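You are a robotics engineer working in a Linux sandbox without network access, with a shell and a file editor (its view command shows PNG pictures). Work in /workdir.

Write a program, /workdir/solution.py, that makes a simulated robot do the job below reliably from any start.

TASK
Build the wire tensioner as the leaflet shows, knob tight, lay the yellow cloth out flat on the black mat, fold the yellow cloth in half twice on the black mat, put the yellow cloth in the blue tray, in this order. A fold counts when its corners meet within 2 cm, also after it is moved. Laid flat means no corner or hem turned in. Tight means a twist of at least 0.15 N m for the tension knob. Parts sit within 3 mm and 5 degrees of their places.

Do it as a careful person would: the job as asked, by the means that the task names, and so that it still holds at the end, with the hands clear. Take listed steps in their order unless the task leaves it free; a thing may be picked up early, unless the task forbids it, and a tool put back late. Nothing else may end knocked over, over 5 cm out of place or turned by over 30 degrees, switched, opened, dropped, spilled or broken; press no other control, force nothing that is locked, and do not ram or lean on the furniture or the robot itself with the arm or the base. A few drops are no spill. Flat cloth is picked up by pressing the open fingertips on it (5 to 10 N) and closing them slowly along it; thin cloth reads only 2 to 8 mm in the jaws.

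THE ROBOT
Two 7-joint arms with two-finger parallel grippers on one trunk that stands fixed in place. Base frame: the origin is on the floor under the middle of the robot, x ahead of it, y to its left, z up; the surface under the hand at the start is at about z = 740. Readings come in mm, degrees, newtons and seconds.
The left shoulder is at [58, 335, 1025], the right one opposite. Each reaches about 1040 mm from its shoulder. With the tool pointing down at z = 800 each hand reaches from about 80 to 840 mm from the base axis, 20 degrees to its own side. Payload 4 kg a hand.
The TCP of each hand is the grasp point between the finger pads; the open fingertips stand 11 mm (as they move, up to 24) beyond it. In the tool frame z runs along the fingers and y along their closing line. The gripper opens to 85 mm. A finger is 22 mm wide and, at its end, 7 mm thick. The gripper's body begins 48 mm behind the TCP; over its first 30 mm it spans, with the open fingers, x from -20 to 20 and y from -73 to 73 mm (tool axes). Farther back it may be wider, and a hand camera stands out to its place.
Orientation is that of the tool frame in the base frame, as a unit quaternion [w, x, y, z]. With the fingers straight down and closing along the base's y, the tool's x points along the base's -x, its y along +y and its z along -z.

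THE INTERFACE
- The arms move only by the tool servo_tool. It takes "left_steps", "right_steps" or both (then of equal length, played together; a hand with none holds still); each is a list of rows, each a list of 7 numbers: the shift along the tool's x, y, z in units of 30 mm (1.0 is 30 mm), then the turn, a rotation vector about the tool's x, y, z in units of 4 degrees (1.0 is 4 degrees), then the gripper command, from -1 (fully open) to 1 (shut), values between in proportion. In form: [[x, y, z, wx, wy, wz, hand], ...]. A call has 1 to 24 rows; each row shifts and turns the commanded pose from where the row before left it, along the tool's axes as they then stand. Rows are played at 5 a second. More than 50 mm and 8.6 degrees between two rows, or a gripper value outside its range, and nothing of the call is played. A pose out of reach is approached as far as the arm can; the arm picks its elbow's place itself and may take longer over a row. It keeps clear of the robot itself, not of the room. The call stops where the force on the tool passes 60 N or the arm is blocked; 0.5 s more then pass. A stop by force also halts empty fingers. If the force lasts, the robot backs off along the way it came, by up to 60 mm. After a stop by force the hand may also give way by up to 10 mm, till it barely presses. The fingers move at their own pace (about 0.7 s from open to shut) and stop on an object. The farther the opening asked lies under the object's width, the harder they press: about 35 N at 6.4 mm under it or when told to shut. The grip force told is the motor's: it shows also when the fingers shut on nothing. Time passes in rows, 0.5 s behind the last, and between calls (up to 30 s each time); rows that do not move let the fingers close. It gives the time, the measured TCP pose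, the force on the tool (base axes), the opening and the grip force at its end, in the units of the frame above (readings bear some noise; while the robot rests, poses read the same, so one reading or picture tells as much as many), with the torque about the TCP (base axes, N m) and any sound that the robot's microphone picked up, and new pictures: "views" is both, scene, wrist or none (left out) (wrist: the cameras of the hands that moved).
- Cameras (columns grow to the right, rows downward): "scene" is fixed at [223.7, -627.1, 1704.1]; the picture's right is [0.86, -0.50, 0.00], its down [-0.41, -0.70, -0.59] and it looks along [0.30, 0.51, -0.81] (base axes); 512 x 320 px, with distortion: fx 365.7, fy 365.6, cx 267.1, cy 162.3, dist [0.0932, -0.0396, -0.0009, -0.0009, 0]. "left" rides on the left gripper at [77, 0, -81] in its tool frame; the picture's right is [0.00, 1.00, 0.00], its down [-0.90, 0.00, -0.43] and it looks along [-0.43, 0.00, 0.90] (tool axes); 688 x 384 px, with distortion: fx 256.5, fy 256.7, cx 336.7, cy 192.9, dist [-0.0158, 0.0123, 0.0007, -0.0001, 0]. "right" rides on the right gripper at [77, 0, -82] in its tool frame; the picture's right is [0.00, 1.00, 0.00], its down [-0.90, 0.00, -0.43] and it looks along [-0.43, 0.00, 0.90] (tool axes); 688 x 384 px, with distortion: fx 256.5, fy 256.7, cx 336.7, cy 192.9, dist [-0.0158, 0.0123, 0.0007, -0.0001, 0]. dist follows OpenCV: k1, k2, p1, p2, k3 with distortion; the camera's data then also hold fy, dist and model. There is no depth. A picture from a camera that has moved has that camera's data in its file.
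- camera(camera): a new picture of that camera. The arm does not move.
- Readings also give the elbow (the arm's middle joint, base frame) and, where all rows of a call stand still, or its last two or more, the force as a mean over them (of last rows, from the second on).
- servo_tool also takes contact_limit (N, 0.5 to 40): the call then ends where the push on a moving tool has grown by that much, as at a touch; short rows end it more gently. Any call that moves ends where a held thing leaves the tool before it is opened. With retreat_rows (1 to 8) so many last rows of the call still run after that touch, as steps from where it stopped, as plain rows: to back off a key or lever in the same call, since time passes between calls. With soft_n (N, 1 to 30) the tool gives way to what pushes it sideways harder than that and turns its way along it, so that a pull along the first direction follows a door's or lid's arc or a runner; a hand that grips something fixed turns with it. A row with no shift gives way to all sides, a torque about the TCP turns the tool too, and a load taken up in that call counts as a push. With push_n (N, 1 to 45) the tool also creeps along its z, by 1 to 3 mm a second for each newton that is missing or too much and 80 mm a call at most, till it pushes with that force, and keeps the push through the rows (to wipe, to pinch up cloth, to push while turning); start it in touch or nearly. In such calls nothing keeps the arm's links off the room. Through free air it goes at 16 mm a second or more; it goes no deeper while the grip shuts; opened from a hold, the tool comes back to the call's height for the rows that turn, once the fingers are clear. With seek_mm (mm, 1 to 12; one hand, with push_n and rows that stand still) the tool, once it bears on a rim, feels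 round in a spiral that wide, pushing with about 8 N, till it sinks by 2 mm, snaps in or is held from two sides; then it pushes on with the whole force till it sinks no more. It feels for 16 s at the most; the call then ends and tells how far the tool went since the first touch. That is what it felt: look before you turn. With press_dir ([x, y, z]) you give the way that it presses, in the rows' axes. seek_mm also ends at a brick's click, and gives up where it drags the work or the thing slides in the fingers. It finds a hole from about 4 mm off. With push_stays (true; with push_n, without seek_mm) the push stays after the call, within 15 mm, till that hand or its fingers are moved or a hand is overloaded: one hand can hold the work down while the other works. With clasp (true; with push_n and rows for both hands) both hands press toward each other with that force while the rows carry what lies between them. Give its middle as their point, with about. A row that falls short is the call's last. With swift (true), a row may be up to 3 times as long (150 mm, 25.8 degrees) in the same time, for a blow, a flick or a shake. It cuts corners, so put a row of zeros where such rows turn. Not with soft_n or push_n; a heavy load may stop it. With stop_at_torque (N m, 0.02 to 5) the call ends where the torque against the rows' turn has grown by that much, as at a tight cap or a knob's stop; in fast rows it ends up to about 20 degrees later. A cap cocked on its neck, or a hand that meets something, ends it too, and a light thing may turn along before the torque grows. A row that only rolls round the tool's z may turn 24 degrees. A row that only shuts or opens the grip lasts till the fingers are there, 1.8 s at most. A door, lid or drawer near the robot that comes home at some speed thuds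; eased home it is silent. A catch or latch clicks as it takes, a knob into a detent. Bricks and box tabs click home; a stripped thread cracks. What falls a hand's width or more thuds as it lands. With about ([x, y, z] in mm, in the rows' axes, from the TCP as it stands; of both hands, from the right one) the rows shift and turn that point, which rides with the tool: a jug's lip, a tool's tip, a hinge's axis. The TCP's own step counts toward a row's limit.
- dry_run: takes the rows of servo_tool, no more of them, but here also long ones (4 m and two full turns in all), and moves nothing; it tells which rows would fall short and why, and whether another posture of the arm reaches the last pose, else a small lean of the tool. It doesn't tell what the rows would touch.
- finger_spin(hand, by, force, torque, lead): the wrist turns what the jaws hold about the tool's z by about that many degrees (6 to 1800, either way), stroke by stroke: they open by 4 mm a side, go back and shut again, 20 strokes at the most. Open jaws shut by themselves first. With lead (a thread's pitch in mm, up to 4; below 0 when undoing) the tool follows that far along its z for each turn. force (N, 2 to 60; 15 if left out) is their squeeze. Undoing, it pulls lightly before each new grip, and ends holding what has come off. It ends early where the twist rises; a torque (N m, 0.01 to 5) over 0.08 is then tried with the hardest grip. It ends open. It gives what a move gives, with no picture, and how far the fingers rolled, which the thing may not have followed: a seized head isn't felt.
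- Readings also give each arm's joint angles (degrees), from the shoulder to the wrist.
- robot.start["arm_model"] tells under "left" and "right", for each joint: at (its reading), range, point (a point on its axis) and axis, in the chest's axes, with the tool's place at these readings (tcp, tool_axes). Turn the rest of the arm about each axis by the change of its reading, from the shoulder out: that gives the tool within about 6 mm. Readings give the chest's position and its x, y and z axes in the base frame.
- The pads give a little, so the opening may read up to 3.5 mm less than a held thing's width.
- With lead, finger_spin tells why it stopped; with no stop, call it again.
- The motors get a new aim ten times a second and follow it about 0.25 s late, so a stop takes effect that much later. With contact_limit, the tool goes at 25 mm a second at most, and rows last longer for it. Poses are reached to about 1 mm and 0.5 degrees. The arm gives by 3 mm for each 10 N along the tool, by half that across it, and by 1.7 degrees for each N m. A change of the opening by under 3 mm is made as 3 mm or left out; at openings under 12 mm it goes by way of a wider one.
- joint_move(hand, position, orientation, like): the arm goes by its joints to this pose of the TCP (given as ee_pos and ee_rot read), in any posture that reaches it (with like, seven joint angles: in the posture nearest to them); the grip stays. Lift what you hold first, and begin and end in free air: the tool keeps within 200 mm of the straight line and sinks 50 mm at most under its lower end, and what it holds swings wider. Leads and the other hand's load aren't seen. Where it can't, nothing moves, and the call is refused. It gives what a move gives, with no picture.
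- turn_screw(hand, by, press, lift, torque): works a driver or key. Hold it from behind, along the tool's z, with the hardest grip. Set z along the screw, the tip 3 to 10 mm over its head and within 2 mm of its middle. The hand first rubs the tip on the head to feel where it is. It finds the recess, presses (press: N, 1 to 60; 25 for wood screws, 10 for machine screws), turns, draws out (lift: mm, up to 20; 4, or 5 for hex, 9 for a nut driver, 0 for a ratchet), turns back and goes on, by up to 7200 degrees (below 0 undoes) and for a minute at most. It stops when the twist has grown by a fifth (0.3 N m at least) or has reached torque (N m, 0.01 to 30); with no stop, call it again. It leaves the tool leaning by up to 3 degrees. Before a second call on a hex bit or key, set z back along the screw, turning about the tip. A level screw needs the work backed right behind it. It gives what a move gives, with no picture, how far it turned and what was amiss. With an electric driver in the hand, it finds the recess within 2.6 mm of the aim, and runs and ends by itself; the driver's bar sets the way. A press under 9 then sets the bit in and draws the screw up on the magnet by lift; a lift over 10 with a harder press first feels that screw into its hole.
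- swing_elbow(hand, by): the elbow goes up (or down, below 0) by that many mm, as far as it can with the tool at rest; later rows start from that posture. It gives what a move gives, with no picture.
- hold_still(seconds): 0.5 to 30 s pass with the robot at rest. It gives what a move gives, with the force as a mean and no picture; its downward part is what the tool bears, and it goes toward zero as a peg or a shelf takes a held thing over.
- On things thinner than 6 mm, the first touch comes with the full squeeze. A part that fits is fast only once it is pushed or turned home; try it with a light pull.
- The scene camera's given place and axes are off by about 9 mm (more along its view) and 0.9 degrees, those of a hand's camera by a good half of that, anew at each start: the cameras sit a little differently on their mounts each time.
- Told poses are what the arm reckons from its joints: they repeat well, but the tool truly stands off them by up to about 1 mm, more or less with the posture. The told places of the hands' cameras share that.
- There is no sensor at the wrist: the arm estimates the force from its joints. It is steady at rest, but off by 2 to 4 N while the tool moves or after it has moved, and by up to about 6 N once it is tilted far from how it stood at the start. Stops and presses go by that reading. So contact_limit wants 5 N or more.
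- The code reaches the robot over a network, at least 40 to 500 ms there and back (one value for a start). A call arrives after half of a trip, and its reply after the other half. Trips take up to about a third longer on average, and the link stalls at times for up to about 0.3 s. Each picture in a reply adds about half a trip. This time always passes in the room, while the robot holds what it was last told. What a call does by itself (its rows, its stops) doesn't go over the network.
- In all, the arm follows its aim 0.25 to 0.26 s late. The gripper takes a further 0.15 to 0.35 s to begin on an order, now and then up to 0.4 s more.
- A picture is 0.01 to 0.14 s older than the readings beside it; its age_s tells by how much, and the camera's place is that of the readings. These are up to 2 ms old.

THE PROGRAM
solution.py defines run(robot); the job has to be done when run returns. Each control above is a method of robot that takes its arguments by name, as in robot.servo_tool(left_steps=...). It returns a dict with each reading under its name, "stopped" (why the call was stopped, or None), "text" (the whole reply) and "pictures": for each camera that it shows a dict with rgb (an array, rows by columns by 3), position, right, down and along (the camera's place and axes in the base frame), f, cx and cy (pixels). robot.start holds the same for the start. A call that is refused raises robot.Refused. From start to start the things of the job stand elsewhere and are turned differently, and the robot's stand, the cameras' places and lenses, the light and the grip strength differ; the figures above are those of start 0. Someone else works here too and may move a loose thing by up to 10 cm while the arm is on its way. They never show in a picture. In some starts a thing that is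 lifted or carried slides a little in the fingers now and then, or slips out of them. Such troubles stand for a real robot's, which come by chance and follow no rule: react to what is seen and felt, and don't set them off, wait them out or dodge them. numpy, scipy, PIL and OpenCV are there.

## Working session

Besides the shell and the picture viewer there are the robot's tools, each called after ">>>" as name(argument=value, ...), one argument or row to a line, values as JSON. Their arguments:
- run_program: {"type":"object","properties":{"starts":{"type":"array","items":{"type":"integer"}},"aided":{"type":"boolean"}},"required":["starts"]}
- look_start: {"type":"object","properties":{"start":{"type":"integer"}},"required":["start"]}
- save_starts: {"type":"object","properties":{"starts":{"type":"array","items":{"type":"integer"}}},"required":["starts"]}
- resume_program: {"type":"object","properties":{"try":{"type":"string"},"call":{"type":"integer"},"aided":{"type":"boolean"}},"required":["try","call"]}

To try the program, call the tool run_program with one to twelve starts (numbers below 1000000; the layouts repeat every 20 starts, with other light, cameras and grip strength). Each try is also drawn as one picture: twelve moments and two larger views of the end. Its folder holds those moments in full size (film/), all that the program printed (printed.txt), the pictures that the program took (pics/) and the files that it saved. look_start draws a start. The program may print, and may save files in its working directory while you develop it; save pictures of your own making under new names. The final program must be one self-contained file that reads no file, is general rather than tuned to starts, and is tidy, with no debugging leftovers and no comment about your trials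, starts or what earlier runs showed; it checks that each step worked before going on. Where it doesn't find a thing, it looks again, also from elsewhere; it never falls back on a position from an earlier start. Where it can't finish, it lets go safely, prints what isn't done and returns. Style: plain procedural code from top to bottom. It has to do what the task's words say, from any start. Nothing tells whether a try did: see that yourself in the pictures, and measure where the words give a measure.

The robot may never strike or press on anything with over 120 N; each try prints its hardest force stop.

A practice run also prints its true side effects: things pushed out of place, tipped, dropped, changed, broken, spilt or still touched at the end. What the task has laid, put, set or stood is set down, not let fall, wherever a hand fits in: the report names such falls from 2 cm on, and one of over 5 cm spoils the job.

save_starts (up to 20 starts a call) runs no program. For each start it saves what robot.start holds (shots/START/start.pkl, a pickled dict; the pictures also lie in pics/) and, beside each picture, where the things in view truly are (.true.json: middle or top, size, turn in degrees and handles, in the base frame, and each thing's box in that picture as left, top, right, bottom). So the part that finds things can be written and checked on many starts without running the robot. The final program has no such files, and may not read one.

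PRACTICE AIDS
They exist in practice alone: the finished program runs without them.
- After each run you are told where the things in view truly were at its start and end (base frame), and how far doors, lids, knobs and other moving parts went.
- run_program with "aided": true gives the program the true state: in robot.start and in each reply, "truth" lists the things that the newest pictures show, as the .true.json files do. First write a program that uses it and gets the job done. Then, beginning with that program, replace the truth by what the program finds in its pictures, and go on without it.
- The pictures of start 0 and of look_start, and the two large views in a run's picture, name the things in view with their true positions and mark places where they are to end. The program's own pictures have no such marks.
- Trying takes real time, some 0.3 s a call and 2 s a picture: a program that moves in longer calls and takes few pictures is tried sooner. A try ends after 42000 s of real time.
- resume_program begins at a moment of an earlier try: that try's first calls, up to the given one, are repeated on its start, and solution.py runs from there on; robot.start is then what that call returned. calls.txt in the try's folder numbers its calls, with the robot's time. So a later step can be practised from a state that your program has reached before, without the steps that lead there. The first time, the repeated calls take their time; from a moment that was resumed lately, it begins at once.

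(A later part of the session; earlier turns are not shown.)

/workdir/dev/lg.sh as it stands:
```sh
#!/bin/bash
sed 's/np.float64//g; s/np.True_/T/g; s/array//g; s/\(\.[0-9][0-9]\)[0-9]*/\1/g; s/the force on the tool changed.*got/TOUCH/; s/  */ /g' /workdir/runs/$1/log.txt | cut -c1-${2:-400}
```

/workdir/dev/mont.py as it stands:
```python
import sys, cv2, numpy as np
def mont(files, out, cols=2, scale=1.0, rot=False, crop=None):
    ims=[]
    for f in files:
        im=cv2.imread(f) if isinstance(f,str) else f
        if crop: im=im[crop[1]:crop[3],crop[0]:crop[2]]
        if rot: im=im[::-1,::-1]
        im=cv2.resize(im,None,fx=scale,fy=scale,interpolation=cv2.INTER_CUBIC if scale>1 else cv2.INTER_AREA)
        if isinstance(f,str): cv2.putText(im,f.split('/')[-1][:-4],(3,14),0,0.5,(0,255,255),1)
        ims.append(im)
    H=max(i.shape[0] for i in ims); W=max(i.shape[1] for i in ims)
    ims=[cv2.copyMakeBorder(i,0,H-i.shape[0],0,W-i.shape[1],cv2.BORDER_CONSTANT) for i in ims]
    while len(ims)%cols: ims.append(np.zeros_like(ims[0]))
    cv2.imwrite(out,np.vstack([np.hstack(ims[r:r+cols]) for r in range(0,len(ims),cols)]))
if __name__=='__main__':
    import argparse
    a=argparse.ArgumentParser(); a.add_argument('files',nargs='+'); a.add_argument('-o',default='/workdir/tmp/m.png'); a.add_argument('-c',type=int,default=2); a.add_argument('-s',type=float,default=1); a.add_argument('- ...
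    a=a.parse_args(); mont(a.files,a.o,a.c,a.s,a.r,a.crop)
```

```bash
cd /workdir/dev; for s in 147 157 148 154; do echo "== $s"; ./lg.sh 124_start$s 200 | head -90; done
```

```text
== 147
[31|24|s8] mount left [2.77, 9.73, -0.55, 0.19, 0.09, 0.02] 0.27
[58|45|s14] mount right [3.54, 5.03, 1.99, 0.11, -0.33, 0.36] 0.20
[58|45|s14] mat {'middle': ([596., 50.]), 'sides': ([418., 438.]), 'yaw': 0.0} 742.1
[71|56|s18] search [('pressure disc', [716.0, -202.0], (0.97)), ('pressure disc', [556.0, -360.0], (0.96)), ('felt pad', [431.0, -367.0], (0.92)), ('felt pad', [447.0, -462.0], (0.92)), ('buffer sleev
[74|58|s19] stud [ 486.7 -232.8] [ 486.2 -233.8 763.1] 0.54 [ 486.8 -233.3 844.1] 0.96 2.0
[78|61|s21] rim pressure disc [ 716.1 -201.7 748.1] 0.93
[81|63|s21] gripped pressure disc 37.0 37.8 [ 0.4 -0.3 0.4 -0.1 -0.3 -0. ] [-0.3 0.3 -1.1]
[81|64|s22] in hand [ 0.5 -0. 17. ] [-0.3 0.4 0. ] 1.39 37.0
[86|69|s23] stud [ 486.6 -233. ] [ 487. -232.8 762.1] 0.61 [ 486.6 -233.3 843.1] 0.95 0.0
[89|71|s24] in hand [ 0.5 -0. 17. ] [-0.3 0.4 -0. ] 1.29 37.0
[89|71|s24] in place 4931 0
[92|75|s24] enter False 7.99 [-0.7 1. -0.5]
[96|78|s24] down 70.29 81.0 [-0.6 0.9 -1.4]
[99|81|s25] rim pressure disc [ 486.4 -233.5 770.1] 0.71
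[103|84|s27] rim felt pad [ 431.7 -366.4 750.1] 0.91
[107|87|s27] gripped felt pad 26.4 20.6 [ 0.2 0. 0.8 0.1 0.4 -0. ] [-1.3 1.8 -0.5]
[107|88|s28] in hand [ 0.1 -0. 15.8] [-1. 0.4 -0. ] 1.16 26.4
[112|92|s28] !! heard:thud stopped in row 4 (right hand): the held thing left the tool; the commanded pose is now the measured one
[112|93|s29] stud [ 486.4 -232.7] [ 486.1 -234.1 763.1] 0.52 [ 486.3 -233.2 844.1] 0.96 2.0
[116|96|s30] rim felt pad [ 484.5 -231.4 781.1] 0.53
[122|101|s32] rim felt pad [ 447.2 -462. 750.1] 0.88
[126|103|s32] gripped felt pad 26.7 20.5 [ 0.8 0. 0.2 -0.1 -0.1 0.4] [-1.4 0.9 -0.6]
[126|104|s33] in hand [ 0.5 -0. 15.2] [-1. 0.4 -0. ] 1.17 26.7
[131|110|s34] stud [ 486.5 -232.9] [ 486.4 -234. 762.1] 0.56 [ 486.5 -233.3 843.1] 0.96 0.0
[136|115|s35] in hand [ 0.5 -0. 15.2] [-1. 0.4 0. ] 0.84 26.7
[136|115|s35] in place 4766 0
[141|120|s35] enter False 8.10 [-0.3 1.3 0.2]
[144|124|s35] down 64.00 63.0 [-1.1 0.8 0.1]
[148|127|s36] rim felt pad [ 484.7 -230.8 790.1] 0.55
[154|130|s38] rim pressure disc [ 556.4 -360. 748.1] 0.93
[157|132|s38] gripped pressure disc 37.0 38.2 [-0.2 -0.1 -0.7 -0.1 0.2 0.1] [-0.8 0.1 -0.6]
[157|133|s39] in hand [-0.1 0. 15.9] [-0.7 0.1 -0. ] 1.39 37.0
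[161|138|s40] stud [ 486.2 -232.8] [ 486.2 -232.8 763.1] 0.49 [ 486.5 -233.2 844.1] 0.96 2.0
[163|141|s41] in hand [-0.1 0. 15.9] [-0.3 0.4 -0. ] 1.04 37.0
[163|141|s41] in place 4705 0
[167|145|s41] enter False 7.82 [ 0.2 0. -0.7]
[170|150|s41] down 55.01 53.0 [-1.4 0.7 -0.8]
[173|153|s42] rim pressure disc [ 483.9 -231.3 799.1] 0.44
[179|157|s43] rim pressure disc [ 488.9 -235. 799.1] 0.38
[184|160|s44] stud [ 486.6 -232.9] [ 487.1 -233.9 763.1] 0.79 [ 486.6 -233.2 844.1] 0.94 2.0
[187|162|s45] rim pressure disc [ 484.4 -231.1 799.1] 0.44
[192|165|s46] rim pressure disc [ 489.4 -235.3 799.1] 0.42
[206|177|s50] search [('buffer sleeve', [775.0, -231.0], (0.92)), ('tension knob', [659.0, -415.0], (0.84)), ('felt pad', [532.0, -278.0], (0.75)), ('thrust collar', [585.0, -471.0], (0.68))] {'middle
[230|197|s58] search [('thrust collar', [586.0, -472.0], (0.92)), ('buffer sleeve', [775.0, -231.0], (0.92)), ('tension knob', [660.0, -414.0], (0.84)), ('felt pad', [532.0, -278.0], (0.77))] {'middle
[255|217|s66] search [('thrust collar', [585.0, -472.0], (0.92)), ('buffer sleeve', [775.0, -231.0], (0.91)), ('tension knob', [659.0, -415.0], (0.84)), ('felt pad', [532.0, -278.0], (0.76))] {'middle
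[255|217|s66] TROUBLE the pressure disc could not be found and picked up
[260|220|s66] DONE ['build the tensioner', 'lay the cloth out flat', 'fold the cloth twice', 'put the cloth in the tray']
== 157
[36|28|s8] mount left [4.57, 5.17, -5.02, 0.05, -0.31, -0.01] 0.21
[62|48|s14] mount right [1.95, 1.03, -9.09, 0.84, 0.08, 0.59] 0.21
[62|48|s14] mat {'middle': ([446., -1.]), 'sides': ([422., 444.]), 'yaw': 0.0} 741.9
[77|65|s18] search [('thrust collar', [570.0, -412.0], (0.92)), ('pressure disc', [360.0, -368.0], (0.91)), ('pressure disc', [509.0, -240.0], (0.9)), ('buffer sleeve', [528.0, -340.0], (0.87)), ('fel
[86|70|s20] stud [ 303.5 -252.4] [ 303.5 -253.3 763.1] 0.81 [ 303.5 -254.8 844.1] 0.82 2.0
[91|74|s22] rim pressure disc [ 359.5 -367.5 747.9] 0.93
[95|76|s22] gripped pressure disc 38.0 35.6 [ 0.2 -0.4 0.6 0.3 0. -0.3] [-0.3 1. 0.1]
[95|76|s23] in hand [ 0.2 -0. 17.2] [0. 0. 0.] 1.40 38.0
[99|80|s24] stud [ 303.9 -252.6] [ 304. -253.4 763.1] 0.82 [ 304. -255.3 844.1] 0.78 2.0
[101|82|s25] in hand [ 0.2 -0. 17.2] [ 0.4 -0.2 0. ] 1.17 38.0
[101|82|s25] in place 4426 0
[107|87|s25] enter False 7.69 [-1. 1. -1.2]
[111|90|s25] down 71.21 81.0 [-2.2 0.6 -1.5]
[114|93|s26] rim pressure disc [ 303.7 -254.3 771.1] 0.67
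[120|97|s28] rim felt pad [ 461.7 -403.3 749.9] 0.89
[124|100|s28] gripped felt pad 26.5 19.6 [ 0.3 -0.4 1.7 0.2 0.1 -0.1] [0.5 2.4 1. ]
[124|100|s29] in hand [ 0.2 -0. 16.7] [0. 0. 0.] 1.10 26.5
[129|105|s29] !! heard:thud stopped in row 6 (right hand): the held thing left the tool; the commanded pose is now the measured one
[129|106|s30] stud [ 303.7 -253. ] [ 304.2 -253.7 763.1] 0.66 [ 304.2 -255.2 844.1] 0.90 2.0
[134|109|s31] rim felt pad [ 306.4 -251.6 781.1] 0.55
[140|113|s33] rim felt pad [ 374.7 -501.5 749.9] 0.88
[144|116|s33] gripped felt pad 26.5 18.7 [ 0.5 -1.4 0.3 0. 0.3 -0.2] [0.4 1.8 0.3]
[144|117|s34] in hand [ 0.9 -0. 15.3] [0. 0. 0.] 1.08 26.5
[149|123|s35] stud [ 303.8 -253.3] [ 304.2 -253.9 763.1] 0.70 [ 304.2 -255.4 844.1] 0.92 2.0
[152|126|s36] in hand [ 0.9 -0. 15.3] [0. 0. 0.] 0.96 26.0
[152|126|s36] in place 4184 0
[156|131|s36] enter True 0.59 [-0.9 1.2 0.5]
[165|148|s36] !! stopped in row 5 (right hand): it sank and bears again, or is held from two sides; the commanded pose is now the measured one
[165|148|s36] seek 73.30
[165|148|s36] down 73.30 63.0 [0.1 1. 1.1]
[169|151|s37] rim felt pad [ 306.4 -251.9 791.1] 0.57
[174|155|s39] rim pressure disc [ 509.2 -239.9 747.9] 0.90
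[179|158|s39] gripped pressure disc 36.8 35.5 [ 1.1 -1.2 0.3 0. 0. -0. ] [0.1 0.4 0.3]
[179|159|s40] in hand [ 0.5 -0. 16.9] [-0.2 -0.4 0. ] 1.37 36.8
[185|165|s41] stud [ 303.6 -253.7] [ 304.2 -254.3 763.1] 0.67 [ 304.2 -255.6 844.1] 0.85 2.0
[188|169|s42] in hand [ 0.5 -0. 16.9] [0. 0. 0.] 1.14 36.8
[188|170|s42] in place 4325 0
[195|179|s42] enter True 7.80 [-1.1 2.5 -0.5]
[198|186|s42] down 54.61 53.0 [-2. 4.8 1.2]
[202|192|s43] rim pressure disc [ 306.6 -252.4 799.1] 0.48
[207|195|s44] rim pressure disc [ 301.7 -257.4 799.1] 0.52
[215|200|s46] rim buffer sleeve [ 527.9 -340.7 761.9] 0.86
[220|204|s46] gripped buffer sleeve 18.9 19.0 [ 0. -0.1 0.1 0.2 -0.1 -0.1] [ 0.1 1.9 -0.1]
[220|204|s47] in hand [ 0. -0. 4.] [-0.1 0.5 0. ] 1.10 18.9
[226|213|s48] stud [ 303.4 -253.1] [ 302.5 -256.2 763.1] 0.69 [ 303.9 -255.2 844.1] 0.86 2.0
[228|215|s49] in hand [ 0. -0. 4.] [-2.2 0. 0. ] 1.18 18.9
[236|224|s49] SET ASIDE buffer sleeve
[240|227|s51] rim buffer sleeve [446.9 -61.2 763.9] 0.85
[245|230|s51] gripped buffer sleeve 19.1 18.5 [ 0.1 -0.1 0. -0.1 -0.1 0.4] [-0.2 0.5 -1.8]
[245|231|s52] in hand [ 0.1 -0. 3.9] [0. 0. 0.] 1.21 19.1
[250|236|s52] !! heard:thud stopped in row 5 (right hand): the held thing left the tool; the commanded pose is now the measured one
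[255|240|s55] stud [ 303.4 -253.6] [ 302.8 -256.6 763.1] 0.69 [ 304. -255.6 844.1] 0.92 2.0
[260|243|s56] rim buffer sleeve [ 301.1 -255.4 821.1] 0.46
[266|246|s57] rim buffer sleeve [ 305.9 -255.3 821.1] 0.41
[271|250|s58] stud [ 303.6 -253.2] [ 303.6 -254.9 763.1] 0.73 [ 304.2 -255.3 844.1] 0.91 2.0
[275|252|s59] rim buffer sleeve [ 302.3 -254.7 821.1] 0.43
[280|256|s60] rim buffer sleeve [ 305.1 -255.5 821.1] 0.42
[298|269|s64] search [('thrust collar', [570.0, -412.0], (0.92)), ('tension knob', [478.0, -314.0], (0.84)), ('felt pad', [291.0, -319.0], (0.75))] {'middle': ([ 298.1, -265.6]), 'sides': ([100., 80.]
[323|291|s72] search [('thrust collar', [570.0, -411.0], (0.93)), ('tension knob', [478.0, -314.0], (0.82)), ('felt pad', [291.0, -319.0], (0.74)), ('tension knob', [791.0, -621.0], (0.46))] {'middle'
[349|311|s80] search [('thrust collar', [570.0, -412.0], (0.93)), ('tension knob', [477.0, -314.0], (0.84)), ('felt pad', [291.0, -319.0], (0.74)), ('tension knob', [791.0, -620.0], (0.48))] {'middle'
[349|311|s80] TROUBLE the buffer sleeve could not be found and picked up
[354|314|s80] DONE ['build the tensioner', 'lay the cloth out flat', 'fold the cloth twice', 'put the cloth in the tray']
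== 148
[34|27|s8] mount left [1.98, 1.56, -17.0, -0.16, 0.34, 0.09] 0.22
[56|46|s14] mount right [-0.97, 6.29, -7.97, 0.51, -0.29, 0.28] 0.52
[56|46|s14] mat {'middle': ([445., 50.]), 'sides': ([420., 442.]), 'yaw': 0.0} 741.7
[70|58|s18] search [('pressure disc', [535.0, -382.0], (0.96)), ('pressure disc', [332.0, -375.0], (0.95)), ('felt pad', [617.0, -297.0], (0.92)), ('thrust collar', [356.0, -437.0], (0.91)), ('felt pa
[73|60|s19] stud [ 300.5 -269.7] [ 300.5 -269.1 761.7] 0.58 [ 300.6 -270.4 842.7] 0.94 0.0
[79|64|s21] rim pressure disc [ 536. -383.6 747.7] 0.78
[82|66|s21] gripped pressure disc 37.7 35.9 [ 0.2 0.3 0.1 0.3 0.2 -0.3] [-0.1 0.3 1.3]
[82|66|s22] in hand [-0.4 -0. 16.7] [-2. 0.6 -0. ] 1.32 37.7
[86|70|s22] !! heard:thud stopped in row 5 (right hand): the held thing left the tool; the commanded pose is now the measured one
[86|71|s23] stud [ 300.8 -269. ] [ 300. -268.9 761.7] 0.74 [ 298.7 -269.2 842.7] 0.84 0.0
[91|74|s24] rim pressure disc [ 298.9 -266.7 769.7] 0.37
[92|75|s25] rim pressure disc [ 299.3 -266.7 769.7] 0.38
[93|76|s26] stud [ 300.5 -270.1] [ 300.7 -269.6 761.7] 0.59 [ 300.5 -270.5 842.7] 0.95 0.0
[96|78|s27] rim pressure disc [ 303. -269. 769.7] 0.36
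[97|79|s28] rim pressure disc [ 303. -268.5 769.7] 0.39
[102|82|s30] rim pressure disc [ 333.1 -377. 747.7] 0.80
[105|85|s30] gripped pressure disc 36.8 35.2 [-0.1 -1. 0.3 0.2 -0.2 -0.3] [ 0.2 -0.4 0.9]
[105|85|s31] in hand [ 1. -0. 16.9] [-2.1 0.2 0. ] 1.40 36.8
[109|89|s32] stud [ 300.1 -269.8] [ 300.5 -269.3 761.7] 0.58 [ 300.2 -270.3 842.7] 0.94 0.0
[110|91|s33] in hand [ 1. -0. 16.9] [-1.8 -0. 0. ] 1.20 36.8
[110|91|s33] in place 4885 0
[116|97|s33] enter False 8.09 [-1.9 -1.4 2. ]
[119|101|s33] down 70.59 81.0 [-2.3 -2.4 0.3]
[122|103|s34] rim pressure disc [ 299.5 -270.2 769.7] 0.71
[127|107|s36] rim felt pad [ 616.6 -297.6 749.7] 0.74
[129|109|s36] gripped felt pad 26.7 15.3 [-0.2 -0.3 0. 0.3 0.1 0.1] [ 0.8 -0.3 1.8]
[129|109|s37] in hand [ 0.3 0. 15. ] [-2.2 0.1 -0. ] 1.16 26.7
[134|116|s38] stud [ 301. -269.8] [ 301.1 -270.6 761.7] 0.57 [ 301.2 -270.4 842.7] 0.94 0.0
[139|121|s39] in hand [ 0.3 0. 15. ] [-2.4 0.9 0. ] 0.87 26.7
[139|121|s39] in place 4772 0
[142|125|s39] enter True -0.00 [0.3 0. 0.4]
[147|133|s39] !! stopped in row 5 (right hand): it sank and bears again, or is held from two sides; the commanded pose is now the measured one
[147|133|s39] seek 24.29
[150|137|s39] down 70.70 73.0 [ 1.1 -0.9 1.1]
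[154|140|s40] rim felt pad [ 300.1 -269.7 779.7] 0.84
[157|143|s42] rim felt pad [ 419.4 -188.2 749.7] 0.68
[160|145|s42] gripped felt pad 27.3 16.5 [ 0.4 -0.2 1.2 -0.3 0.2 -0.6] [ 1.1 -1.2 0.6]
[160|145|s43] in hand [-0.2 -0. 16.2] [-2. 0.6 -0. ] 1.13 27.3
[164|150|s44] stud [ 301.1 -269.8] [ 301.1 -270.6 761.7] 0.50 [ 301.2 -270.2 842.7] 0.95 0.0
[167|153|s45] in hand [-0.2 -0. 16.2] [-1.9 0.7 0. ] 0.91 27.3
[167|153|s45] in place 4639 0
[171|157|s45] enter True 0.09 [ 1.3 0. -0.4]
[179|173|s45] !! stopped in row 5 (right hand): it sank and bears again, or is held from two sides; the commanded pose is now the measured one
[179|173|s45] seek 63.99
[180|175|s45] down 63.79 63.0 [-0.3 -2.1 8.2]
[184|180|s46] rim felt pad [ 299.9 -269.9 789.7] 0.81
[187|183|s48] rim pressure disc [ 410.5 -356. 747.7] 0.77
[190|185|s48] gripped pressure disc 37.7 35.4 [ 0.8 -0.7 0.3 -0.1 -0.1 -0.2] [ 0. -0.5 0.2]
[190|185|s49] in hand [ 0.2 -0. 16.9] [-3.1 0.6 0. ] 1.37 37.7
[194|189|s50] stud [ 300.2 -269.8] [ 300.5 -270.5 761.7] 0.55 [ 300.5 -270.5 842.7] 0.94 0.0
[198|194|s51] in hand [ 0.2 -0. 16.9] [-2.6 0.6 -0. ] 1.23 37.1
[198|194|s51] in place 4647 0
[202|198|s51] enter False 9.28 [ 0.2 -0.1 0.5]
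[204|204|s51] down 52.89 53.0 [ 1. -0.3 5.2]
[208|210|s52] rim pressure disc [ 300.2 -270.4 797.7] 0.84
[211|213|s54] rim buffer sleeve [ 493.7 -266.7 761.7] 0.73
[214|215|s54] gripped buffer sleeve 20.0 15.5 [-0.2 -0.3 -0.1 -0.1 0.1 -0.1] [ 0.8 -0.3 0.9]
[214|215|s55] in hand [0.4 0. 3.8] [-2.4 0.8 0. ] 1.25 20.0
[219|221|s56] stud [ 300.9 -269.5] [ 300.9 -269.5 761.7] 0.45 [ 301. -270.1 842.7] 0.84 0.0
[221|224|s57] in hand [0.4 0. 3.8] [-2.6 0.5 0. ] 1.22 20.0
[221|224|s57] in place 4218 0
[225|230|s57] enter True 0.19 [1. 0.7 0.2]
[232|252|s57] !! stopped in row 5 (right hand): it sank and bears again, or is held from two sides; the commanded pose is now the measured one
[232|252|s57] seek 45.59
[233|255|s57] down 45.49 45.0 [ 0.9 -0.3 4.6]
[236|260|s58] rim buffer sleeve [ 300.3 -269.9 819.7] 0.76
[242|265|s60] rim thrust collar [ 358.3 -439.1 748.7] 0.89
[246|267|s60] gripped thrust collar 26.1 35.8 [-1. -0.8 -0.5 -0.1 0. -0. ] [ 1.3 -0.1 2.1]
[246|268|s61] in hand [ 1.2 0. 16.2] [-2.7 0.4 0. ] 1.30 26.1
[250|272|s62] stud [ 300.7 -270. ] [ 300.7 -270. 761.7] 0.49 [ 300.7 -270.6 842.7] 0.88 0.0
[252|275|s63] in hand [ 1.2 0. 16.2] [-2.9 0.1 -0. ] 1.04 26.1
[252|275|s63] in place 4323 0
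[255|280|s63] enter False 8.59 [ 2.3 -0.6 1.5]
[257|285|s63] down 23.20 23.0 [-0.2 -0.9 6.4]
[260|292|s64] rim thrust collar [ 300.6 -269.8 828.7] 0.81
[264|295|s66] rim tension knob [ 493.2 -190. 755.7] 0.71
[267|297|s66] gripped tension knob 33.1 36.3 [ 0.3 -0.7 0.5 -0.1 -0.1 0.1] [0.3 1.4 3. ]
[267|297|s67] in hand [ 0.5 -0. 9.6] [-3.3 0.2 0. ] 1.24 33.1
[272|303|s68] stud [ 300.9 -269.9] [ 300.7 -270.8 761.7] 0.57 [ 301.5 -269.5 842.7] 0.81 0.0
[274|305|s69] in hand [ 0.5 -0. 9.6] [-3.3 0.4 0. ] 1.27 33.1
[274|305|s69] in place 4296 0
[278|312|s69] enter True 0.09 [-0.1 1. 0.3]
[295|378|s69] seek 0.70
[302|386|s69] SET ASIDE tension knob
[306|389|s71] rim tension knob [444.4 -10.7 757.7] 0.60
[309|391|s71] gripped tension knob 32.8 36.2 [ 0. -0.2 0.4 -0.3 -0. -0.2] [1. 0.2 1.1]
[309|392|s72] in hand [ 0.2 -0. 9.5] [-4.2 0.7 0. ] 1.08 32.8
[313|396|s72] !! heard:thud stopped in row 3 (right hand): the held thing left the tool; the commanded pose is now the measured one
[316|400|s75] stud [ 301. -269.8] [ 300.8 -270.7 761.7] 0.56 [ 301.4 -268.8 842.7] 0.85 0.0
[322|403|s76] rim tension knob [ 298.9 -271. 852.1] 0.40
== 154
[37|29|s8] mount left [8.52, -0.59, -0.53, -0.41, 0.41, 0.3] 0.20
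[64|49|s14] mount right [-7.46, -0.19, 20.66, 0.21, -0.45, -0.05] 0.18
[64|49|s14] mat {'middle': ([594., -0.]), 'sides': ([418., 438.]), 'yaw': 0.0} 741.0
[81|62|s18] search [('felt pad', [735.0, -362.0], (0.95)), ('pressure disc', [594.0, -339.0], (0.93)), ('felt pad', [513.0, -531.0], (0.92)), ('pressure disc', [577.0, -414.0], (0.92)), ('thrust colla
[104|78|s27] TROUBLE the tensioner's foot was not found
[110|81|s27] DONE ['build the tensioner', 'lay the cloth out flat', 'fold the cloth twice', 'put the cloth in the tray']
```

```bash
cd /workdir/dev; ./lg.sh 124_start148 260 | tail -n +90; echo; ./lg.sh 124_start154 900 | sed -n 4p; ls ../runs/124_start154 | head -60; cat full.py; cat off.py
```

```text
[322|403|s76] rim tension knob [ 298.9 -271. 852.1] 0.40
[322|404|s77] rim tension knob [ 299.8 -271.3 852.1] 0.39
[324|405|s78] stud [ 300.5 -269.7] [ 300.3 -270.8 761.7] 0.58 [ 301.1 -269.4 842.7] 0.79 0.0
[326|407|s79] rim tension knob [ 299.2 -270.4 852.1] 0.40
[327|408|s80] rim tension knob [ 298.8 -271.7 852.1] 0.42
[338|417|s84] search [] {'middle': ([ 300.8, -269. ]), 'sides': ([100., 80.]), 'yaw': 56.97} 1443
[360|436|s92] search [('tension knob', [432.0, -29.0], (0.83)), ('tension knob', [741.0, -414.0], (0.45))] {'middle': ([ 69.5, -693.5]), 'sides': ([100., 80.]), 'yaw': 90.0} 1809
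[366|439|s94] rim tension knob [431.9 -30. 757.7] 0.62
[369|442|s94] gripped tension knob 33.1 35.8 [-0.3 0.5 -0.2 -0.2 -0.5 0.1] [ 0.9 -1.3 1.1]
[369|442|s95] in hand [-0.3 0. 8.9] [-2.7 -0.1 0. ] 1.18 33.1
[404|479|s107] SET ASIDE tension knob
[408|483|s109] rim tension knob [444.1 -10.1 757.7] 0.61
[412|486|s109] gripped tension knob 32.5 35.3 [ 0.2 -0.6 0.6 0.1 -0.1 -0.1] [0.9 0.6 0.2]
[412|486|s110] in hand [ 0.4 -0. 9.7] [-3.1 0.6 0. ] 1.09 32.5
[447|530|s122] SET ASIDE tension knob
[452|533|s124] rim tension knob [442.5 -13.7 757.7] 0.64
[455|535|s124] gripped tension knob 32.8 35.6 [ 0.3 -1.3 0.3 0.1 -0.1 0.1] [0.3 0.9 0.8]
[455|535|s125] in hand [ 1. -0. 9.4] [-3.1 0.6 0. ] 1.11 32.8
[491|582|s137] SET ASIDE tension knob
[495|585|s139] rim tension knob [444.1 -10.7 757.7] 0.61
[499|589|s139] gripped tension knob 32.8 35.0 [0.2 0.1 0.5 0. 0.4 0.2] [0.7 0.5 0.3]
[499|590|s140] in hand [-0.2 -0. 9.6] [-2.5 0.4 0. ] 1.15 32.8
[504|594|s140] !! heard:thud stopped in row 6 (right hand): the held thing left the tool; the commanded pose is now the measured one
[530|618|s153] rim tension knob [ 302.7 -271.9 852.1] 0.41
[535|621|s154] rim tension knob [ 301.7 -268.2 852.1] 0.33
[579|657|s171] search [('tension knob', [793.0, -442.0], (0.56))] {'middle': ([ 300.7, -269.1]), 'sides': ([100., 80.]), 'yaw': 56.76} 1540
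[607|681|s180] search [('tension knob', [793.0, -442.0], (0.56)), ('felt pad', [286.0, -238.0], (0.54))] {'middle': ([ 302. , -270.8]), 'sides': ([100., 80.]), 'yaw': 56.97} 1800
[640|706|s189] search [('tension knob', [792.0, -443.0], (0.61)), ('felt pad', [286.0, -237.0], (0.49))] {'middle': ([ 302.3, -270.6]), 'sides': ([100., 80.]), 'yaw': 57.26} 1893
[648|711|s190] TROUBLE the tension knob could not be found and picked up
[655|715|s190] DONE ['build the tensioner', 'lay the cloth out flat', 'fold the cloth twice', 'put the cloth in the tray']

[81|62|s18] search [('felt pad', [735.0, -362.0], (0.95)), ('pressure disc', [594.0, -339.0], (0.93)), ('felt pad', [513.0, -531.0], (0.92)), ('pressure disc', [577.0, -414.0], (0.92)), ('thrust collar', [675.0, -245.0], (0.9)), ('buffer sleeve', [679.0, -408.0], (0.88)), ('tension knob', [733.0, -263.0], (0.88)), ('tension knob', [935.0, -529.0], (0.47))] {'middle': ([ 469.7, -343. ]), 'sides': ([100., 80.]), 'yaw': 42.82} 1208
calls.txt
film
film.png
log.txt
pics
printed.txt
s001_l_look_for_mat.pkl
s001_l_look_for_mat.png
s002_l_look_for_mat.pkl
s002_l_look_for_mat.png
s003_l_calibrate.pkl
s003_l_calibrate.png
s004_l_calibrate.pkl
s004_l_calibrate.png
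s005_l_calibrate.pkl
s005_l_calibrate.png
s006_l_calibrate.pkl
s006_l_calibrate.png
s007_l_calibrate.pkl
s007_l_calibrate.png
s008_l_calibrate.pkl
s008_l_calibrate.png
s009_r_calibrate.pkl
s009_r_calibrate.png
s010_r_calibrate.pkl
s010_r_calibrate.png
s011_r_calibrate.pkl
s011_r_calibrate.png
s012_r_calibrate.pkl
s012_r_calibrate.png
s013_r_calibrate.pkl
s013_r_calibrate.png
s014_r_calibrate.pkl
s014_r_calibrate.png
s015_r_search_table.pkl
s015_r_search_table.png
s016_r_search_table.pkl
s016_r_search_table.png
s017_r_search_table.pkl
s017_r_search_table.png
s018_r_search_table.pkl
s018_r_search_table.png
s019_r_locate_stud.pkl
s019_r_locate_stud.png
s020_r_locate_stud.pkl
s020_r_locate_stud.png
s021_r_locate_stud.pkl
s021_r_locate_stud.png
s022_r_locate_stud.pkl
s022_r_locate_stud.png
s023_r_locate_stud.pkl
s023_r_locate_stud.png
s024_r_locate_stud.pkl
s024_r_locate_stud.png
s025_r_locate_stud.pkl
s025_r_locate_stud.png
s026_r_locate_stud.pkl
s026_r_locate_stud.png
s027_r_locate_stud.pkl
s027_r_locate_stud.png
# full.py RUN cols scale names...: whole pictures
exec(open('/workdir/dev/off.py').read())
ims=[]; sc=float(sys.argv[3])
for run in sys.argv[1].split(','):
  for f in sorted(glob.glob(f'/workdir/runs/{run}/s[0-9]*.png')):
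    if any(o in os.path.basename(f) for o in sys.argv[4:]):
        im=cv2.resize(cv2.imread(f),None,fx=sc,fy=sc,interpolation=cv2.INTER_CUBIC if sc>1 else cv2.INTER_AREA); cv2.putText(im,run[:3]+run[9:]+' '+os.path.basename(f)[:-4],(3,14),0,0.5,(0,255,255),1); ims.append(im)
mont(ims,'/workdir/tmp/m.png',int(sys.argv[2]))
# offline helpers: exec(open('/workdir/dev/off.py').read())
import glob, pickle, os, sys, time
sys.path.insert(0,'/workdir/dev')
for _f in sorted(glob.glob('/workdir/dev/p[0-9]*.py')): exec(compile(open(_f).read(),_f,'exec'))
from mont import mont
np.set_printoptions(precision=2, suppress=True, linewidth=200)
def log(*a): print(*a)
def load(f, state=False):
    f=f[:-4]; d=pickle.load(open(f+'.pkl','rb')); p=d['pic']; p['rgb']=np.ascontiguousarray(cv2.imread(f+'.png')[...,::-1]); p['truth']=d['truth']; p['file']=f
    if state: arm.update(d['arm']); world.update(d['world'])
    return p
def pics(run, pat, state=False): return [load(f,state) for f in sorted(glob.glob(f'/workdir/runs/{run}/s[0-9]*{pat}*.png'))]
def bgr(a): return np.ascontiguousarray(np.clip(a,0,255).astype(np.uint8)[...,::-1])
import json
def start_pic(i,h='right'):
    s=pickle.load(open(f'/workdir/shots/{i}/start.pkl','rb')); p=dict(s['pictures'][h]); p.update(hand=h,gap=85.,file=f'shots/{i}')
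    T={}
    for x in json.load(open(f'/workdir/shots/{i}/pics/000_{h}.true.json'))['things']: T.setdefault(x['name'],[]).append(x)
    p['truth']=T; return p
def calib(r):
    for h in HANDS: arm[h]['mount']=np.zeros(6)
    world['mat']=find_mat(pics(r,'wide'))
    for h in HANDS: arm[h]['mount']=fit_mount(pics(r,h[0]+'_cal')+pics(r,h[0]+'_wide'))[0]
def fused(P, z=742.5, half=290, scale=1.0):
    c=world['mat']['middle']; out=0; tot=0
    for p in P:
        rgb,v,o=top_view(p,c,half,z,scale); g=o+scale*np.moveaxis(np.indices(v.shape),0,-1)
        w=v*np.exp(-np.linalg.norm(g-p['position'][:2],axis=-1)/3).astype(np.float64); out=out+rgb*w[...,None]; tot=tot+w
    im=bgr(out/(tot[...,None]+1e-300))
    T=[p['truth']['yellow cloth'][0] for p in P if 'yellow cloth' in p['truth']]
    if T:
        for i,k in enumerate(T[-1]['own_corners']):
            q=((np.array(k[:2])-o)/scale)[::-1].round().astype(int); cv2.circle(im,tuple(map(int,q)),4,(255,0,255),1); cv2.putText(im,str(i),(int(q[0])+5,int(q[1])),0,0.45,(255,255,0),1)
        cv2.putText(im,P[0]['file'].split('runs/')[1][:16]+' %.2f'%T[-1]['lies_open'],(3,14),0,0.5,(0,255,255),1)
    return im,o
```

```bash
cd /workdir/dev; cat p1_core.py
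```

```text
"""Build the wire tensioner, lay the cloth out flat, fold it twice and put it in the tray.

Lengths are in mm, angles in degrees and forces in newtons, all in the base frame.
A pose is [x, y, z, yaw, lean about x, lean about y]; all angles zero is fingers straight down.
"""
from itertools import product

import cv2
import numpy as np
from scipy import ndimage
from scipy.optimize import least_squares
from scipy.spatial.transform import Rotation

HANDS = ("left", "right")
SIDE = {"left": 1, "right": -1}
DOWN = np.diag([-1.0, 1.0, -1.0])
CAMERA_OFFSET = 77.0
SHOULDER = {hand: np.array([58.0, 335.0 * SIDE[hand], 1025.0]) for hand in HANDS}
WRIST_BEHIND_TCP, WRIST_NEAREST, WRIST_REACH = 310.0, 268.0, 728.0

bot = None
arm = {hand: {"pose": np.zeros(6), "grip": -1.0, "mount": np.zeros(6)} for hand in HANDS}
world = {"table": 740.0, "mat_z": 742.0, "wood": np.array([130.0, 90.0, 55.0]), "parts": [], "foot": None,
         "rims": np.zeros((0, 2)), "last held": [], "rounds": 0}


class Trouble(Exception):
    """A step that could not be done."""


# ---------------------------------------------------------------- geometry

def unit(v):
    v = np.asarray(v, float)
    return v / max(np.linalg.norm(v), 1e-9)


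def heading(angle):
    return np.array([np.cos(np.radians(angle)), np.sin(np.radians(angle))])


def bearing(v):
    return float(np.degrees(np.arctan2(v[1], v[0])))


def wrap(angle, period=360.0):
    return (angle + period / 2) % period - period / 2


def distance(a, b):
    return float(np.linalg.norm(np.asarray(a, float)[:2] - np.asarray(b, float)[:2]))


def pose_at(xy, z, yaw, lean=(0.0, 0.0)):
    return np.array([xy[0], xy[1], z, yaw, lean[0], lean[1]], float)


def lean_toward(direction, angle):
    """The lean that swings the fingertips toward a level direction."""
    d = unit(direction[:2])
    return angle * np.array([d[1], -d[0]])


def axes_of(pose):
    lean = Rotation.from_rotvec([pose[4], pose[5], 0.0], degrees=True)
    return (lean * Rotation.from_euler("z", pose[3], degrees=True)).as_matrix() @ DOWN


def pose_from(position, axes, near_yaw):
    lean = lean_toward(axes[:, 2], np.degrees(np.arccos(np.clip(-axes[2, 2], -1, 1))))
    upright = Rotation.from_rotvec([*-lean, 0.0], degrees=True).as_matrix() @ axes
    return pose_at(position, position[2], near_yaw + wrap(bearing(-upright[:, 0]) - near_yaw), lean)


def tip_reach(gap):
    """How far the fingertips stand beyond the TCP at this opening."""
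    return float(np.interp(gap, [0, 17, 25, 34, 42, 55, 68, 85], [24.3, 24.5, 24.2, 23.3, 22.5, 20.1, 17, 11]))


def grip_for(gap):
    return float(np.clip(1 - gap / 42.5, -1, 1))


def middle_yaw(hand, xy):
    """The yaw in the middle of the wrist's range at this place."""
    return bearing(xy[:2] - SHOULDER[hand][:2]) + 165 * SIDE[hand]


def wrist_yaws(hand, xy, yaw, period=180.0):
    """The yaws, a period apart, that the wrist reaches at this place; the nearest to its present one first."""
    middle = middle_yaw(hand, xy)
    options = np.arange(middle - 150 + (yaw - middle + 150) % period, middle + 150, period)
    return sorted(options, key=lambda option: abs(option - arm[hand]["pose"][3]))


def reaches(hand, pose, nearest=WRIST_NEAREST):
    """Whether the wrist is neither too far from the shoulder nor so near that the arm is cramped."""
    wrist = pose[:3] - WRIST_BEHIND_TCP * axes_of(pose)[:, 2] - SHOULDER[hand]
    return np.linalg.norm(wrist[:2]) > nearest and np.linalg.norm(wrist) < WRIST_REACH


def tip_pose(hand, xy, height, yaw, level=False, lean=(0.0, 0.0)):
    """The pose that holds the shut fingertips this high over the mat, pointing down or leaning as little as the reach asks.

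    If level, the tool leans only about its closing line, so that both fingertips stay equally high."""
    near = distance(xy, SHOULDER[hand]) < WRIST_NEAREST
    toward = (xy[:2] - SHOULDER[hand][:2]) * (-1 if near else 1)
    if level:
        toward = heading(yaw) * np.copysign(1, heading(yaw) @ toward)
    for angle in range(0, 26 if level else 56, 2):
        pose = pose_at(xy, world["mat_z"] + height + 0.18 * angle + 0.14 * np.hypot(*lean), yaw, lean_toward(toward, angle) + lean)
        pose[:3] -= tip_reach(0) * axes_of(pose)[:, 2]
        if reaches(hand, pose, WRIST_NEAREST * near):
            break
    return pose


# ---------------------------------------------------------------- motion

def note(reply):
    """Keep the readings of a reply."""
    for hand in HANDS:
        if hand + "_ee_pos" in reply:
            state, position = arm[hand], reply[hand + "_ee_pos"]
            state["joints"] = np.array(reply[hand + "_joint angles"], float)
            wound = middle_yaw(hand, position) - SIDE[hand] * state["joints"][6]
            w, x, y, z = reply[hand + "_ee_rot"]
            state["pose"] = pose_from(position, Rotation.from_quat([x, y, z, w]).as_matrix(), wound)
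            state["elbow"] = np.array(reply[hand + "_elbow"], float)
            state["gap"] = reply[hand + "_finger_gap"]
            state["squeeze"] = reply[hand + "_gripper_force"]
            state["force"] = np.array(reply.get(hand + "_mean force", reply[hand + "_force"]), float)
            state["torque"] = np.array(reply[hand + "_ft_torque"], float)
    return reply


def row_between(a, b, grip):
    axes = axes_of(a)
    turn = Rotation.from_matrix(axes.T @ axes_of(b)).as_rotvec(degrees=True)
    return [float(v) for v in (*(axes.T @ (b[:3] - a[:3]) / 30), *(turn / 4), grip)]


def plan(paths, step):
    """Cut the hands' paths (equally many poses each) into equally many short steps."""
    tracks = {hand: [arm[hand]["pose"]] for hand in paths}
    for goals in zip(*paths.values()):
        moves = [np.asarray(goal, float) - tracks[hand][-1] for hand, goal in zip(paths, goals)]
        count = max(max(np.linalg.norm(m[:3]) / step, (abs(m[3]) + np.hypot(m[4], m[5])) / 8.3) for m in moves)
        count = max(1, int(np.ceil(count)))
        for hand, m in zip(paths, moves):
            start = tracks[hand][-1]
            tracks[hand] += [start + m * (k + 1) / count for k in range(count)]
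    return tracks


def follow(paths, step=40.0, **options):
    """Move the hands along their paths together. Returns why the motion stopped, or None."""
    tracks = plan(paths, step)
    count = len(next(iter(tracks.values()))) - 1
    for first in range(0, count, 24):
        last = min(first + 24, count)
        steps = {}
        for hand, track in tracks.items():
            steps[hand + "_steps"] = [row_between(track[k], track[k + 1], arm[hand]["grip"]) for k in range(first, last)]
        reply = note(bot.servo_tool(**steps, **options))
        if reply["stopped"]:
            return reply["stopped"]
        if last < count and any(miss(hand, track[last]) > 25 for hand, track in tracks.items()):
            return "fell short"
    return None


def miss(hand, pose):
    """How far the hand is from a pose, a degree counted as a millimetre."""
    return float(np.linalg.norm(arm[hand]["pose"] - pose))


def move(paths, step=40.0, within=4.0):
    """Move the hands through free air and make sure that they arrive. Returns whether they did."""
    ends = {hand: path[-1:] for hand, path in paths.items()}
    stopped = follow(paths, step)
    for _ in range(3):
        if stopped or all(miss(hand, ends[hand][0]) <= within for hand in paths):
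            break
        stopped = follow(ends, step)
    return all(miss(hand, ends[hand][0]) <= max(within, 2.0) for hand in paths)


def go(hand, *path, **options):
    return move({hand: path}, **options)


def lower(hand, pose, step, limit):
    """Move toward a pose till the hand bears on something, going on after stops that were no touch. Returns whether it does."""
    for _ in range(4):
        before = arm[hand]["pose"].copy()
        if not follow({hand: [pose]}, step, contact_limit=limit):
            return False
        if miss(hand, before) < 2.5 or miss(hand, pose) < 5:
            break
    return True


def at_height(hand, z):
    pose = arm[hand]["pose"].copy()
    pose[2] = z
    return pose


def travel(hand, pose, height, **options):
    """Rise to at least this height, cross over and come down to the pose."""
    path = [at_height(hand, height)] if arm[hand]["pose"][2] < height - 3 else []
    if pose[2] < height:
        path.append(pose_at(pose, height, pose[3], pose[4:]))
    return go(hand, *path, pose, **options)


def cross_over(poses, height, **options):
    """The same for several hands at once."""
    paths = {}
    for hand, pose in poses.items():
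        paths[hand] = [at_height(hand, max(height, arm[hand]["pose"][2])), pose_at(pose, max(height, pose[2]), pose[3], pose[4:]), pose]
    return move(paths, **options)


def set_jaws(gaps, rows=1, **options):
    """Bring the jaws to these openings, evenly over so many rows."""
    steps = {}
    for hand, gap in gaps.items():
        grips = np.linspace(arm[hand]["grip"], grip_for(gap), rows + 1)[1:]
        steps[hand + "_steps"] = [[0.0] * 6 + [float(g)] for g in grips]
        arm[hand]["grip"] = grip_for(gap)
    return note(bot.servo_tool(**steps, **options))


def hold(hand, rows, **options):
    """Rows that stand still, for the options that press or feel."""
    return note(bot.servo_tool(**{hand + "_steps": [[0.0] * 6 + [arm[hand]["grip"]]] * rows}, **options))


def roll(hand, angle, step, **options):
    """Turn the hand about its own axis, clockwise as seen from behind it. Returns why it stopped, or None."""
    count = int(np.ceil(abs(angle) / step))
    rows = [[0.0] * 5 + [float(angle / count / 4), arm[hand]["grip"]]] * count
    return note(bot.servo_tool(**{hand + "_steps": rows}, **options))["stopped"]


def park_pose(hand):
    return pose_at([380, 430 * SIDE[hand]], 1060, 90 * SIDE[hand])


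def reset_posture(hand):
    """Bring the arm by its joints to its parking pose, elbow up and wrist well inside its range.

    Where it finds no way, the hand first goes in line with the forearm, from where the wrist can bend to either side."""
    pose = park_pose(hand)
    x, y, z, w = Rotation.from_matrix(axes_of(pose)).as_quat()
    for _ in range(3):
        try:
            note(bot.joint_move(hand=hand, position=[float(v) for v in pose[:3]], orientation=[w, x, y, z],
                                like=[-35, 12, -25, 98, 5, 72, 85]))
            return
        except bot.Refused:
            here = arm[hand]["pose"]
            wrist = here[:3] - WRIST_BEHIND_TCP * axes_of(here)[:, 2]
            forearm = unit(wrist - arm[hand]["elbow"])
            straight = pose_at(wrist, wrist[2], here[3], lean_toward(forearm, min(np.degrees(np.arccos(-forearm[2])), 85)))
            straight[:3] += WRIST_BEHIND_TCP * axes_of(straight)[:, 2]
            go(hand, straight, step=48, within=15)
            log("straight", arm[hand]["joints"], arm[hand]["pose"])


def contorted(hand):
    """Whether the wrist, the elbow or the shoulder has swung over to its other side."""
    joints = arm[hand]["joints"]
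    return joints[5] < 20 or abs(joints[4]) > 80 or abs(joints[2]) > 100 or abs(joints[0]) > 100


def park(hand, afresh=False):
    if not travel(hand, park_pose(hand), 960, step=48, within=15) or contorted(hand) or afresh:
        log("posture", hand, arm[hand]["joints"], arm[hand]["pose"])
        reset_posture(hand)


def feel_surface(hand, xy):
    """The height of the bare surface here, by a touch with the shut fingers."""
    yaw = arm[hand]["pose"][3]
    arm[hand]["grip"] = 1.0
    travel(hand, pose_at(xy, world["table"] + 45, yaw), 900)
    if not follow({hand: [pose_at(xy, world["table"] + 5, yaw)]}, 2.5, contact_limit=7):
        raise Trouble("no surface under the hand")
    return arm[hand]["pose"][2] - tip_reach(0)


# ---------------------------------------------------------------- cameras

def shoot(hand):
    """A picture from a hand's camera, with the pose and opening that the hand had."""
    picture = dict(bot.camera(camera=hand)["pictures"][hand], hand=hand, gap=arm[hand]["gap"])
    offset, turn = arm[hand]["camera"]
    axes = np.column_stack([picture["right"], picture["down"], picture["along"]]) @ turn.T
    picture["pose"] = pose_from(picture["position"] - axes @ offset, axes, arm[hand]["pose"][3])
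    return picture


def note_cameras(reply):
    """Keep where each camera is meant to sit in its tool's frame."""
    for hand in HANDS:
        picture, pose = reply["pictures"][hand], arm[hand]["pose"]
        seen_axes = np.column_stack([picture["right"], picture["down"], picture["along"]])
        arm[hand]["camera"] = (axes_of(pose).T @ (picture["position"] - pose[:3]), axes_of(pose).T @ seen_axes)


def camera_frame(picture, mount=None):
    """The camera's place and its axes (as columns), corrected for how it sits on its mount."""
    mount = arm[picture["hand"]]["mount"] if mount is None else mount
    axes = np.column_stack([picture["right"], picture["down"], picture["along"]])
    return picture["position"] + axes @ mount[:3], axes @ Rotation.from_rotvec(mount[3:], degrees=True).as_matrix()


def project(picture, points, mount=None):
    place, axes = camera_frame(picture, mount)
    seen = (np.asarray(points, float) - place) @ axes
    depth = np.maximum(seen[..., 2], 1.0)
    x, y = np.clip(seen[..., 0] / depth, -2, 2), np.clip(seen[..., 1] / depth, -2, 2)
    k1, k2, p1, p2, k3 = picture["dist"]
    r2 = x * x + y * y
    scale = 1 + r2 * (k1 + r2 * (k2 + r2 * k3))
    u = x * scale + 2 * p1 * x * y + p2 * (r2 + 2 * x * x)
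    v = y * scale + p1 * (r2 + 2 * y * y) + 2 * p2 * x * y
    return np.stack([picture["f"] * u + picture["cx"], picture["fy"] * v + picture["cy"]], -1)


def rays(picture, pixels, mount=None):
    """The camera's place and the directions in which it sees these pixels."""
    place, axes = camera_frame(picture, mount)
    lens = np.array([[picture["f"], 0, picture["cx"]], [0, picture["fy"], picture["cy"]], [0, 0, 1]])
    flat = cv2.undistortPoints(np.asarray(pixels, float).reshape(-1, 1, 2), lens, np.asarray(picture["dist"], float))
    return place, np.column_stack([flat.reshape(-1, 2), np.ones(len(flat))]) @ axes.T


def on_level(picture, pixels, z, mount=None):
    place, directions = rays(picture, pixels, mount)
    return place + directions * ((z - place[2]) / directions[:, 2])[:, None]


def with_z(points, z):
    points = np.asarray(points, float)
    return np.concatenate([points[..., :2], np.full(points.shape[:-1] + (1,), float(z))], -1)


def sample(image, pixels):
    pixels = np.asarray(pixels, np.float32)
    grid = pixels.reshape(-1, pixels.shape[-2], 2)
    values = cv2.remap(image, grid[..., 0], grid[..., 1], cv2.INTER_LINEAR)
    return values.reshape(pixels.shape[:-1] + image.shape[2:])


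def clear_of_fingers(picture):
    """1 where the hand's own fingers do not hide the picture."""
    height, width = picture["rgb"].shape[:2]
    mask = np.ones((height, width), np.float32)
    half = picture["gap"] / 2
    for side in (-1, 1):
        outline = [(half * 1.85 - 24, 196 + half * 0.6), (half * 2.15 + 42, 196 + half * 0.6),
                   (half * 3.3 + 70, 255 + half * 1.1), (half * 3.0 + 240, 345 + half * 0.4),
                   (half * 3.0 + 240, height), (half * 1.85 - 24, height)]
        cv2.fillPoly(mask, [np.int32([(picture["cx"] + side * u, v) for u, v in outline])], 0)
    mask[-32:, 200:-200] = 0
    mask[[0, -1]] = 0
    mask[:, [0, -1]] = 0
    return mask


def top_view(picture, centre, half, z, scale=1.0):
    """The level z seen from straight above: rows run along x, columns along y, scale mm apart.

    Returns the colours, where they are valid, and the place of the first pixel."""
    offsets = np.arange(-half, half + scale / 2, scale)
    grid = np.stack(np.meshgrid(centre[0] + offsets, centre[1] + offsets, indexing="ij"), -1)
    pixels = project(picture, with_z(grid, z))
    return sample(picture["rgb"].astype(np.float32), pixels), sample(clear_of_fingers(picture), pixels) > 0.99, grid[0, 0]


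def viewing_pose(xy, height, yaw, back=0.0):
    """The pose that holds the camera this high straight over a place, the tool tipped back by so much."""
    pose = pose_at(xy, height, yaw, lean_toward(heading(yaw), -back))
    pose[:3] -= axes_of(pose) @ [CAMERA_OFFSET, 0, -81]
    return pose
```

```bash
cd /workdir/dev; python3 full.py 124_start154 2 1 s018 s019 s020 s021 s022 s023; cp ../tmp/m.png ../tmp/m1.png;  python3 full.py 124_start148 2 1 s090 s091 s092 s168 s171 s069
```

```text
(no output)
```

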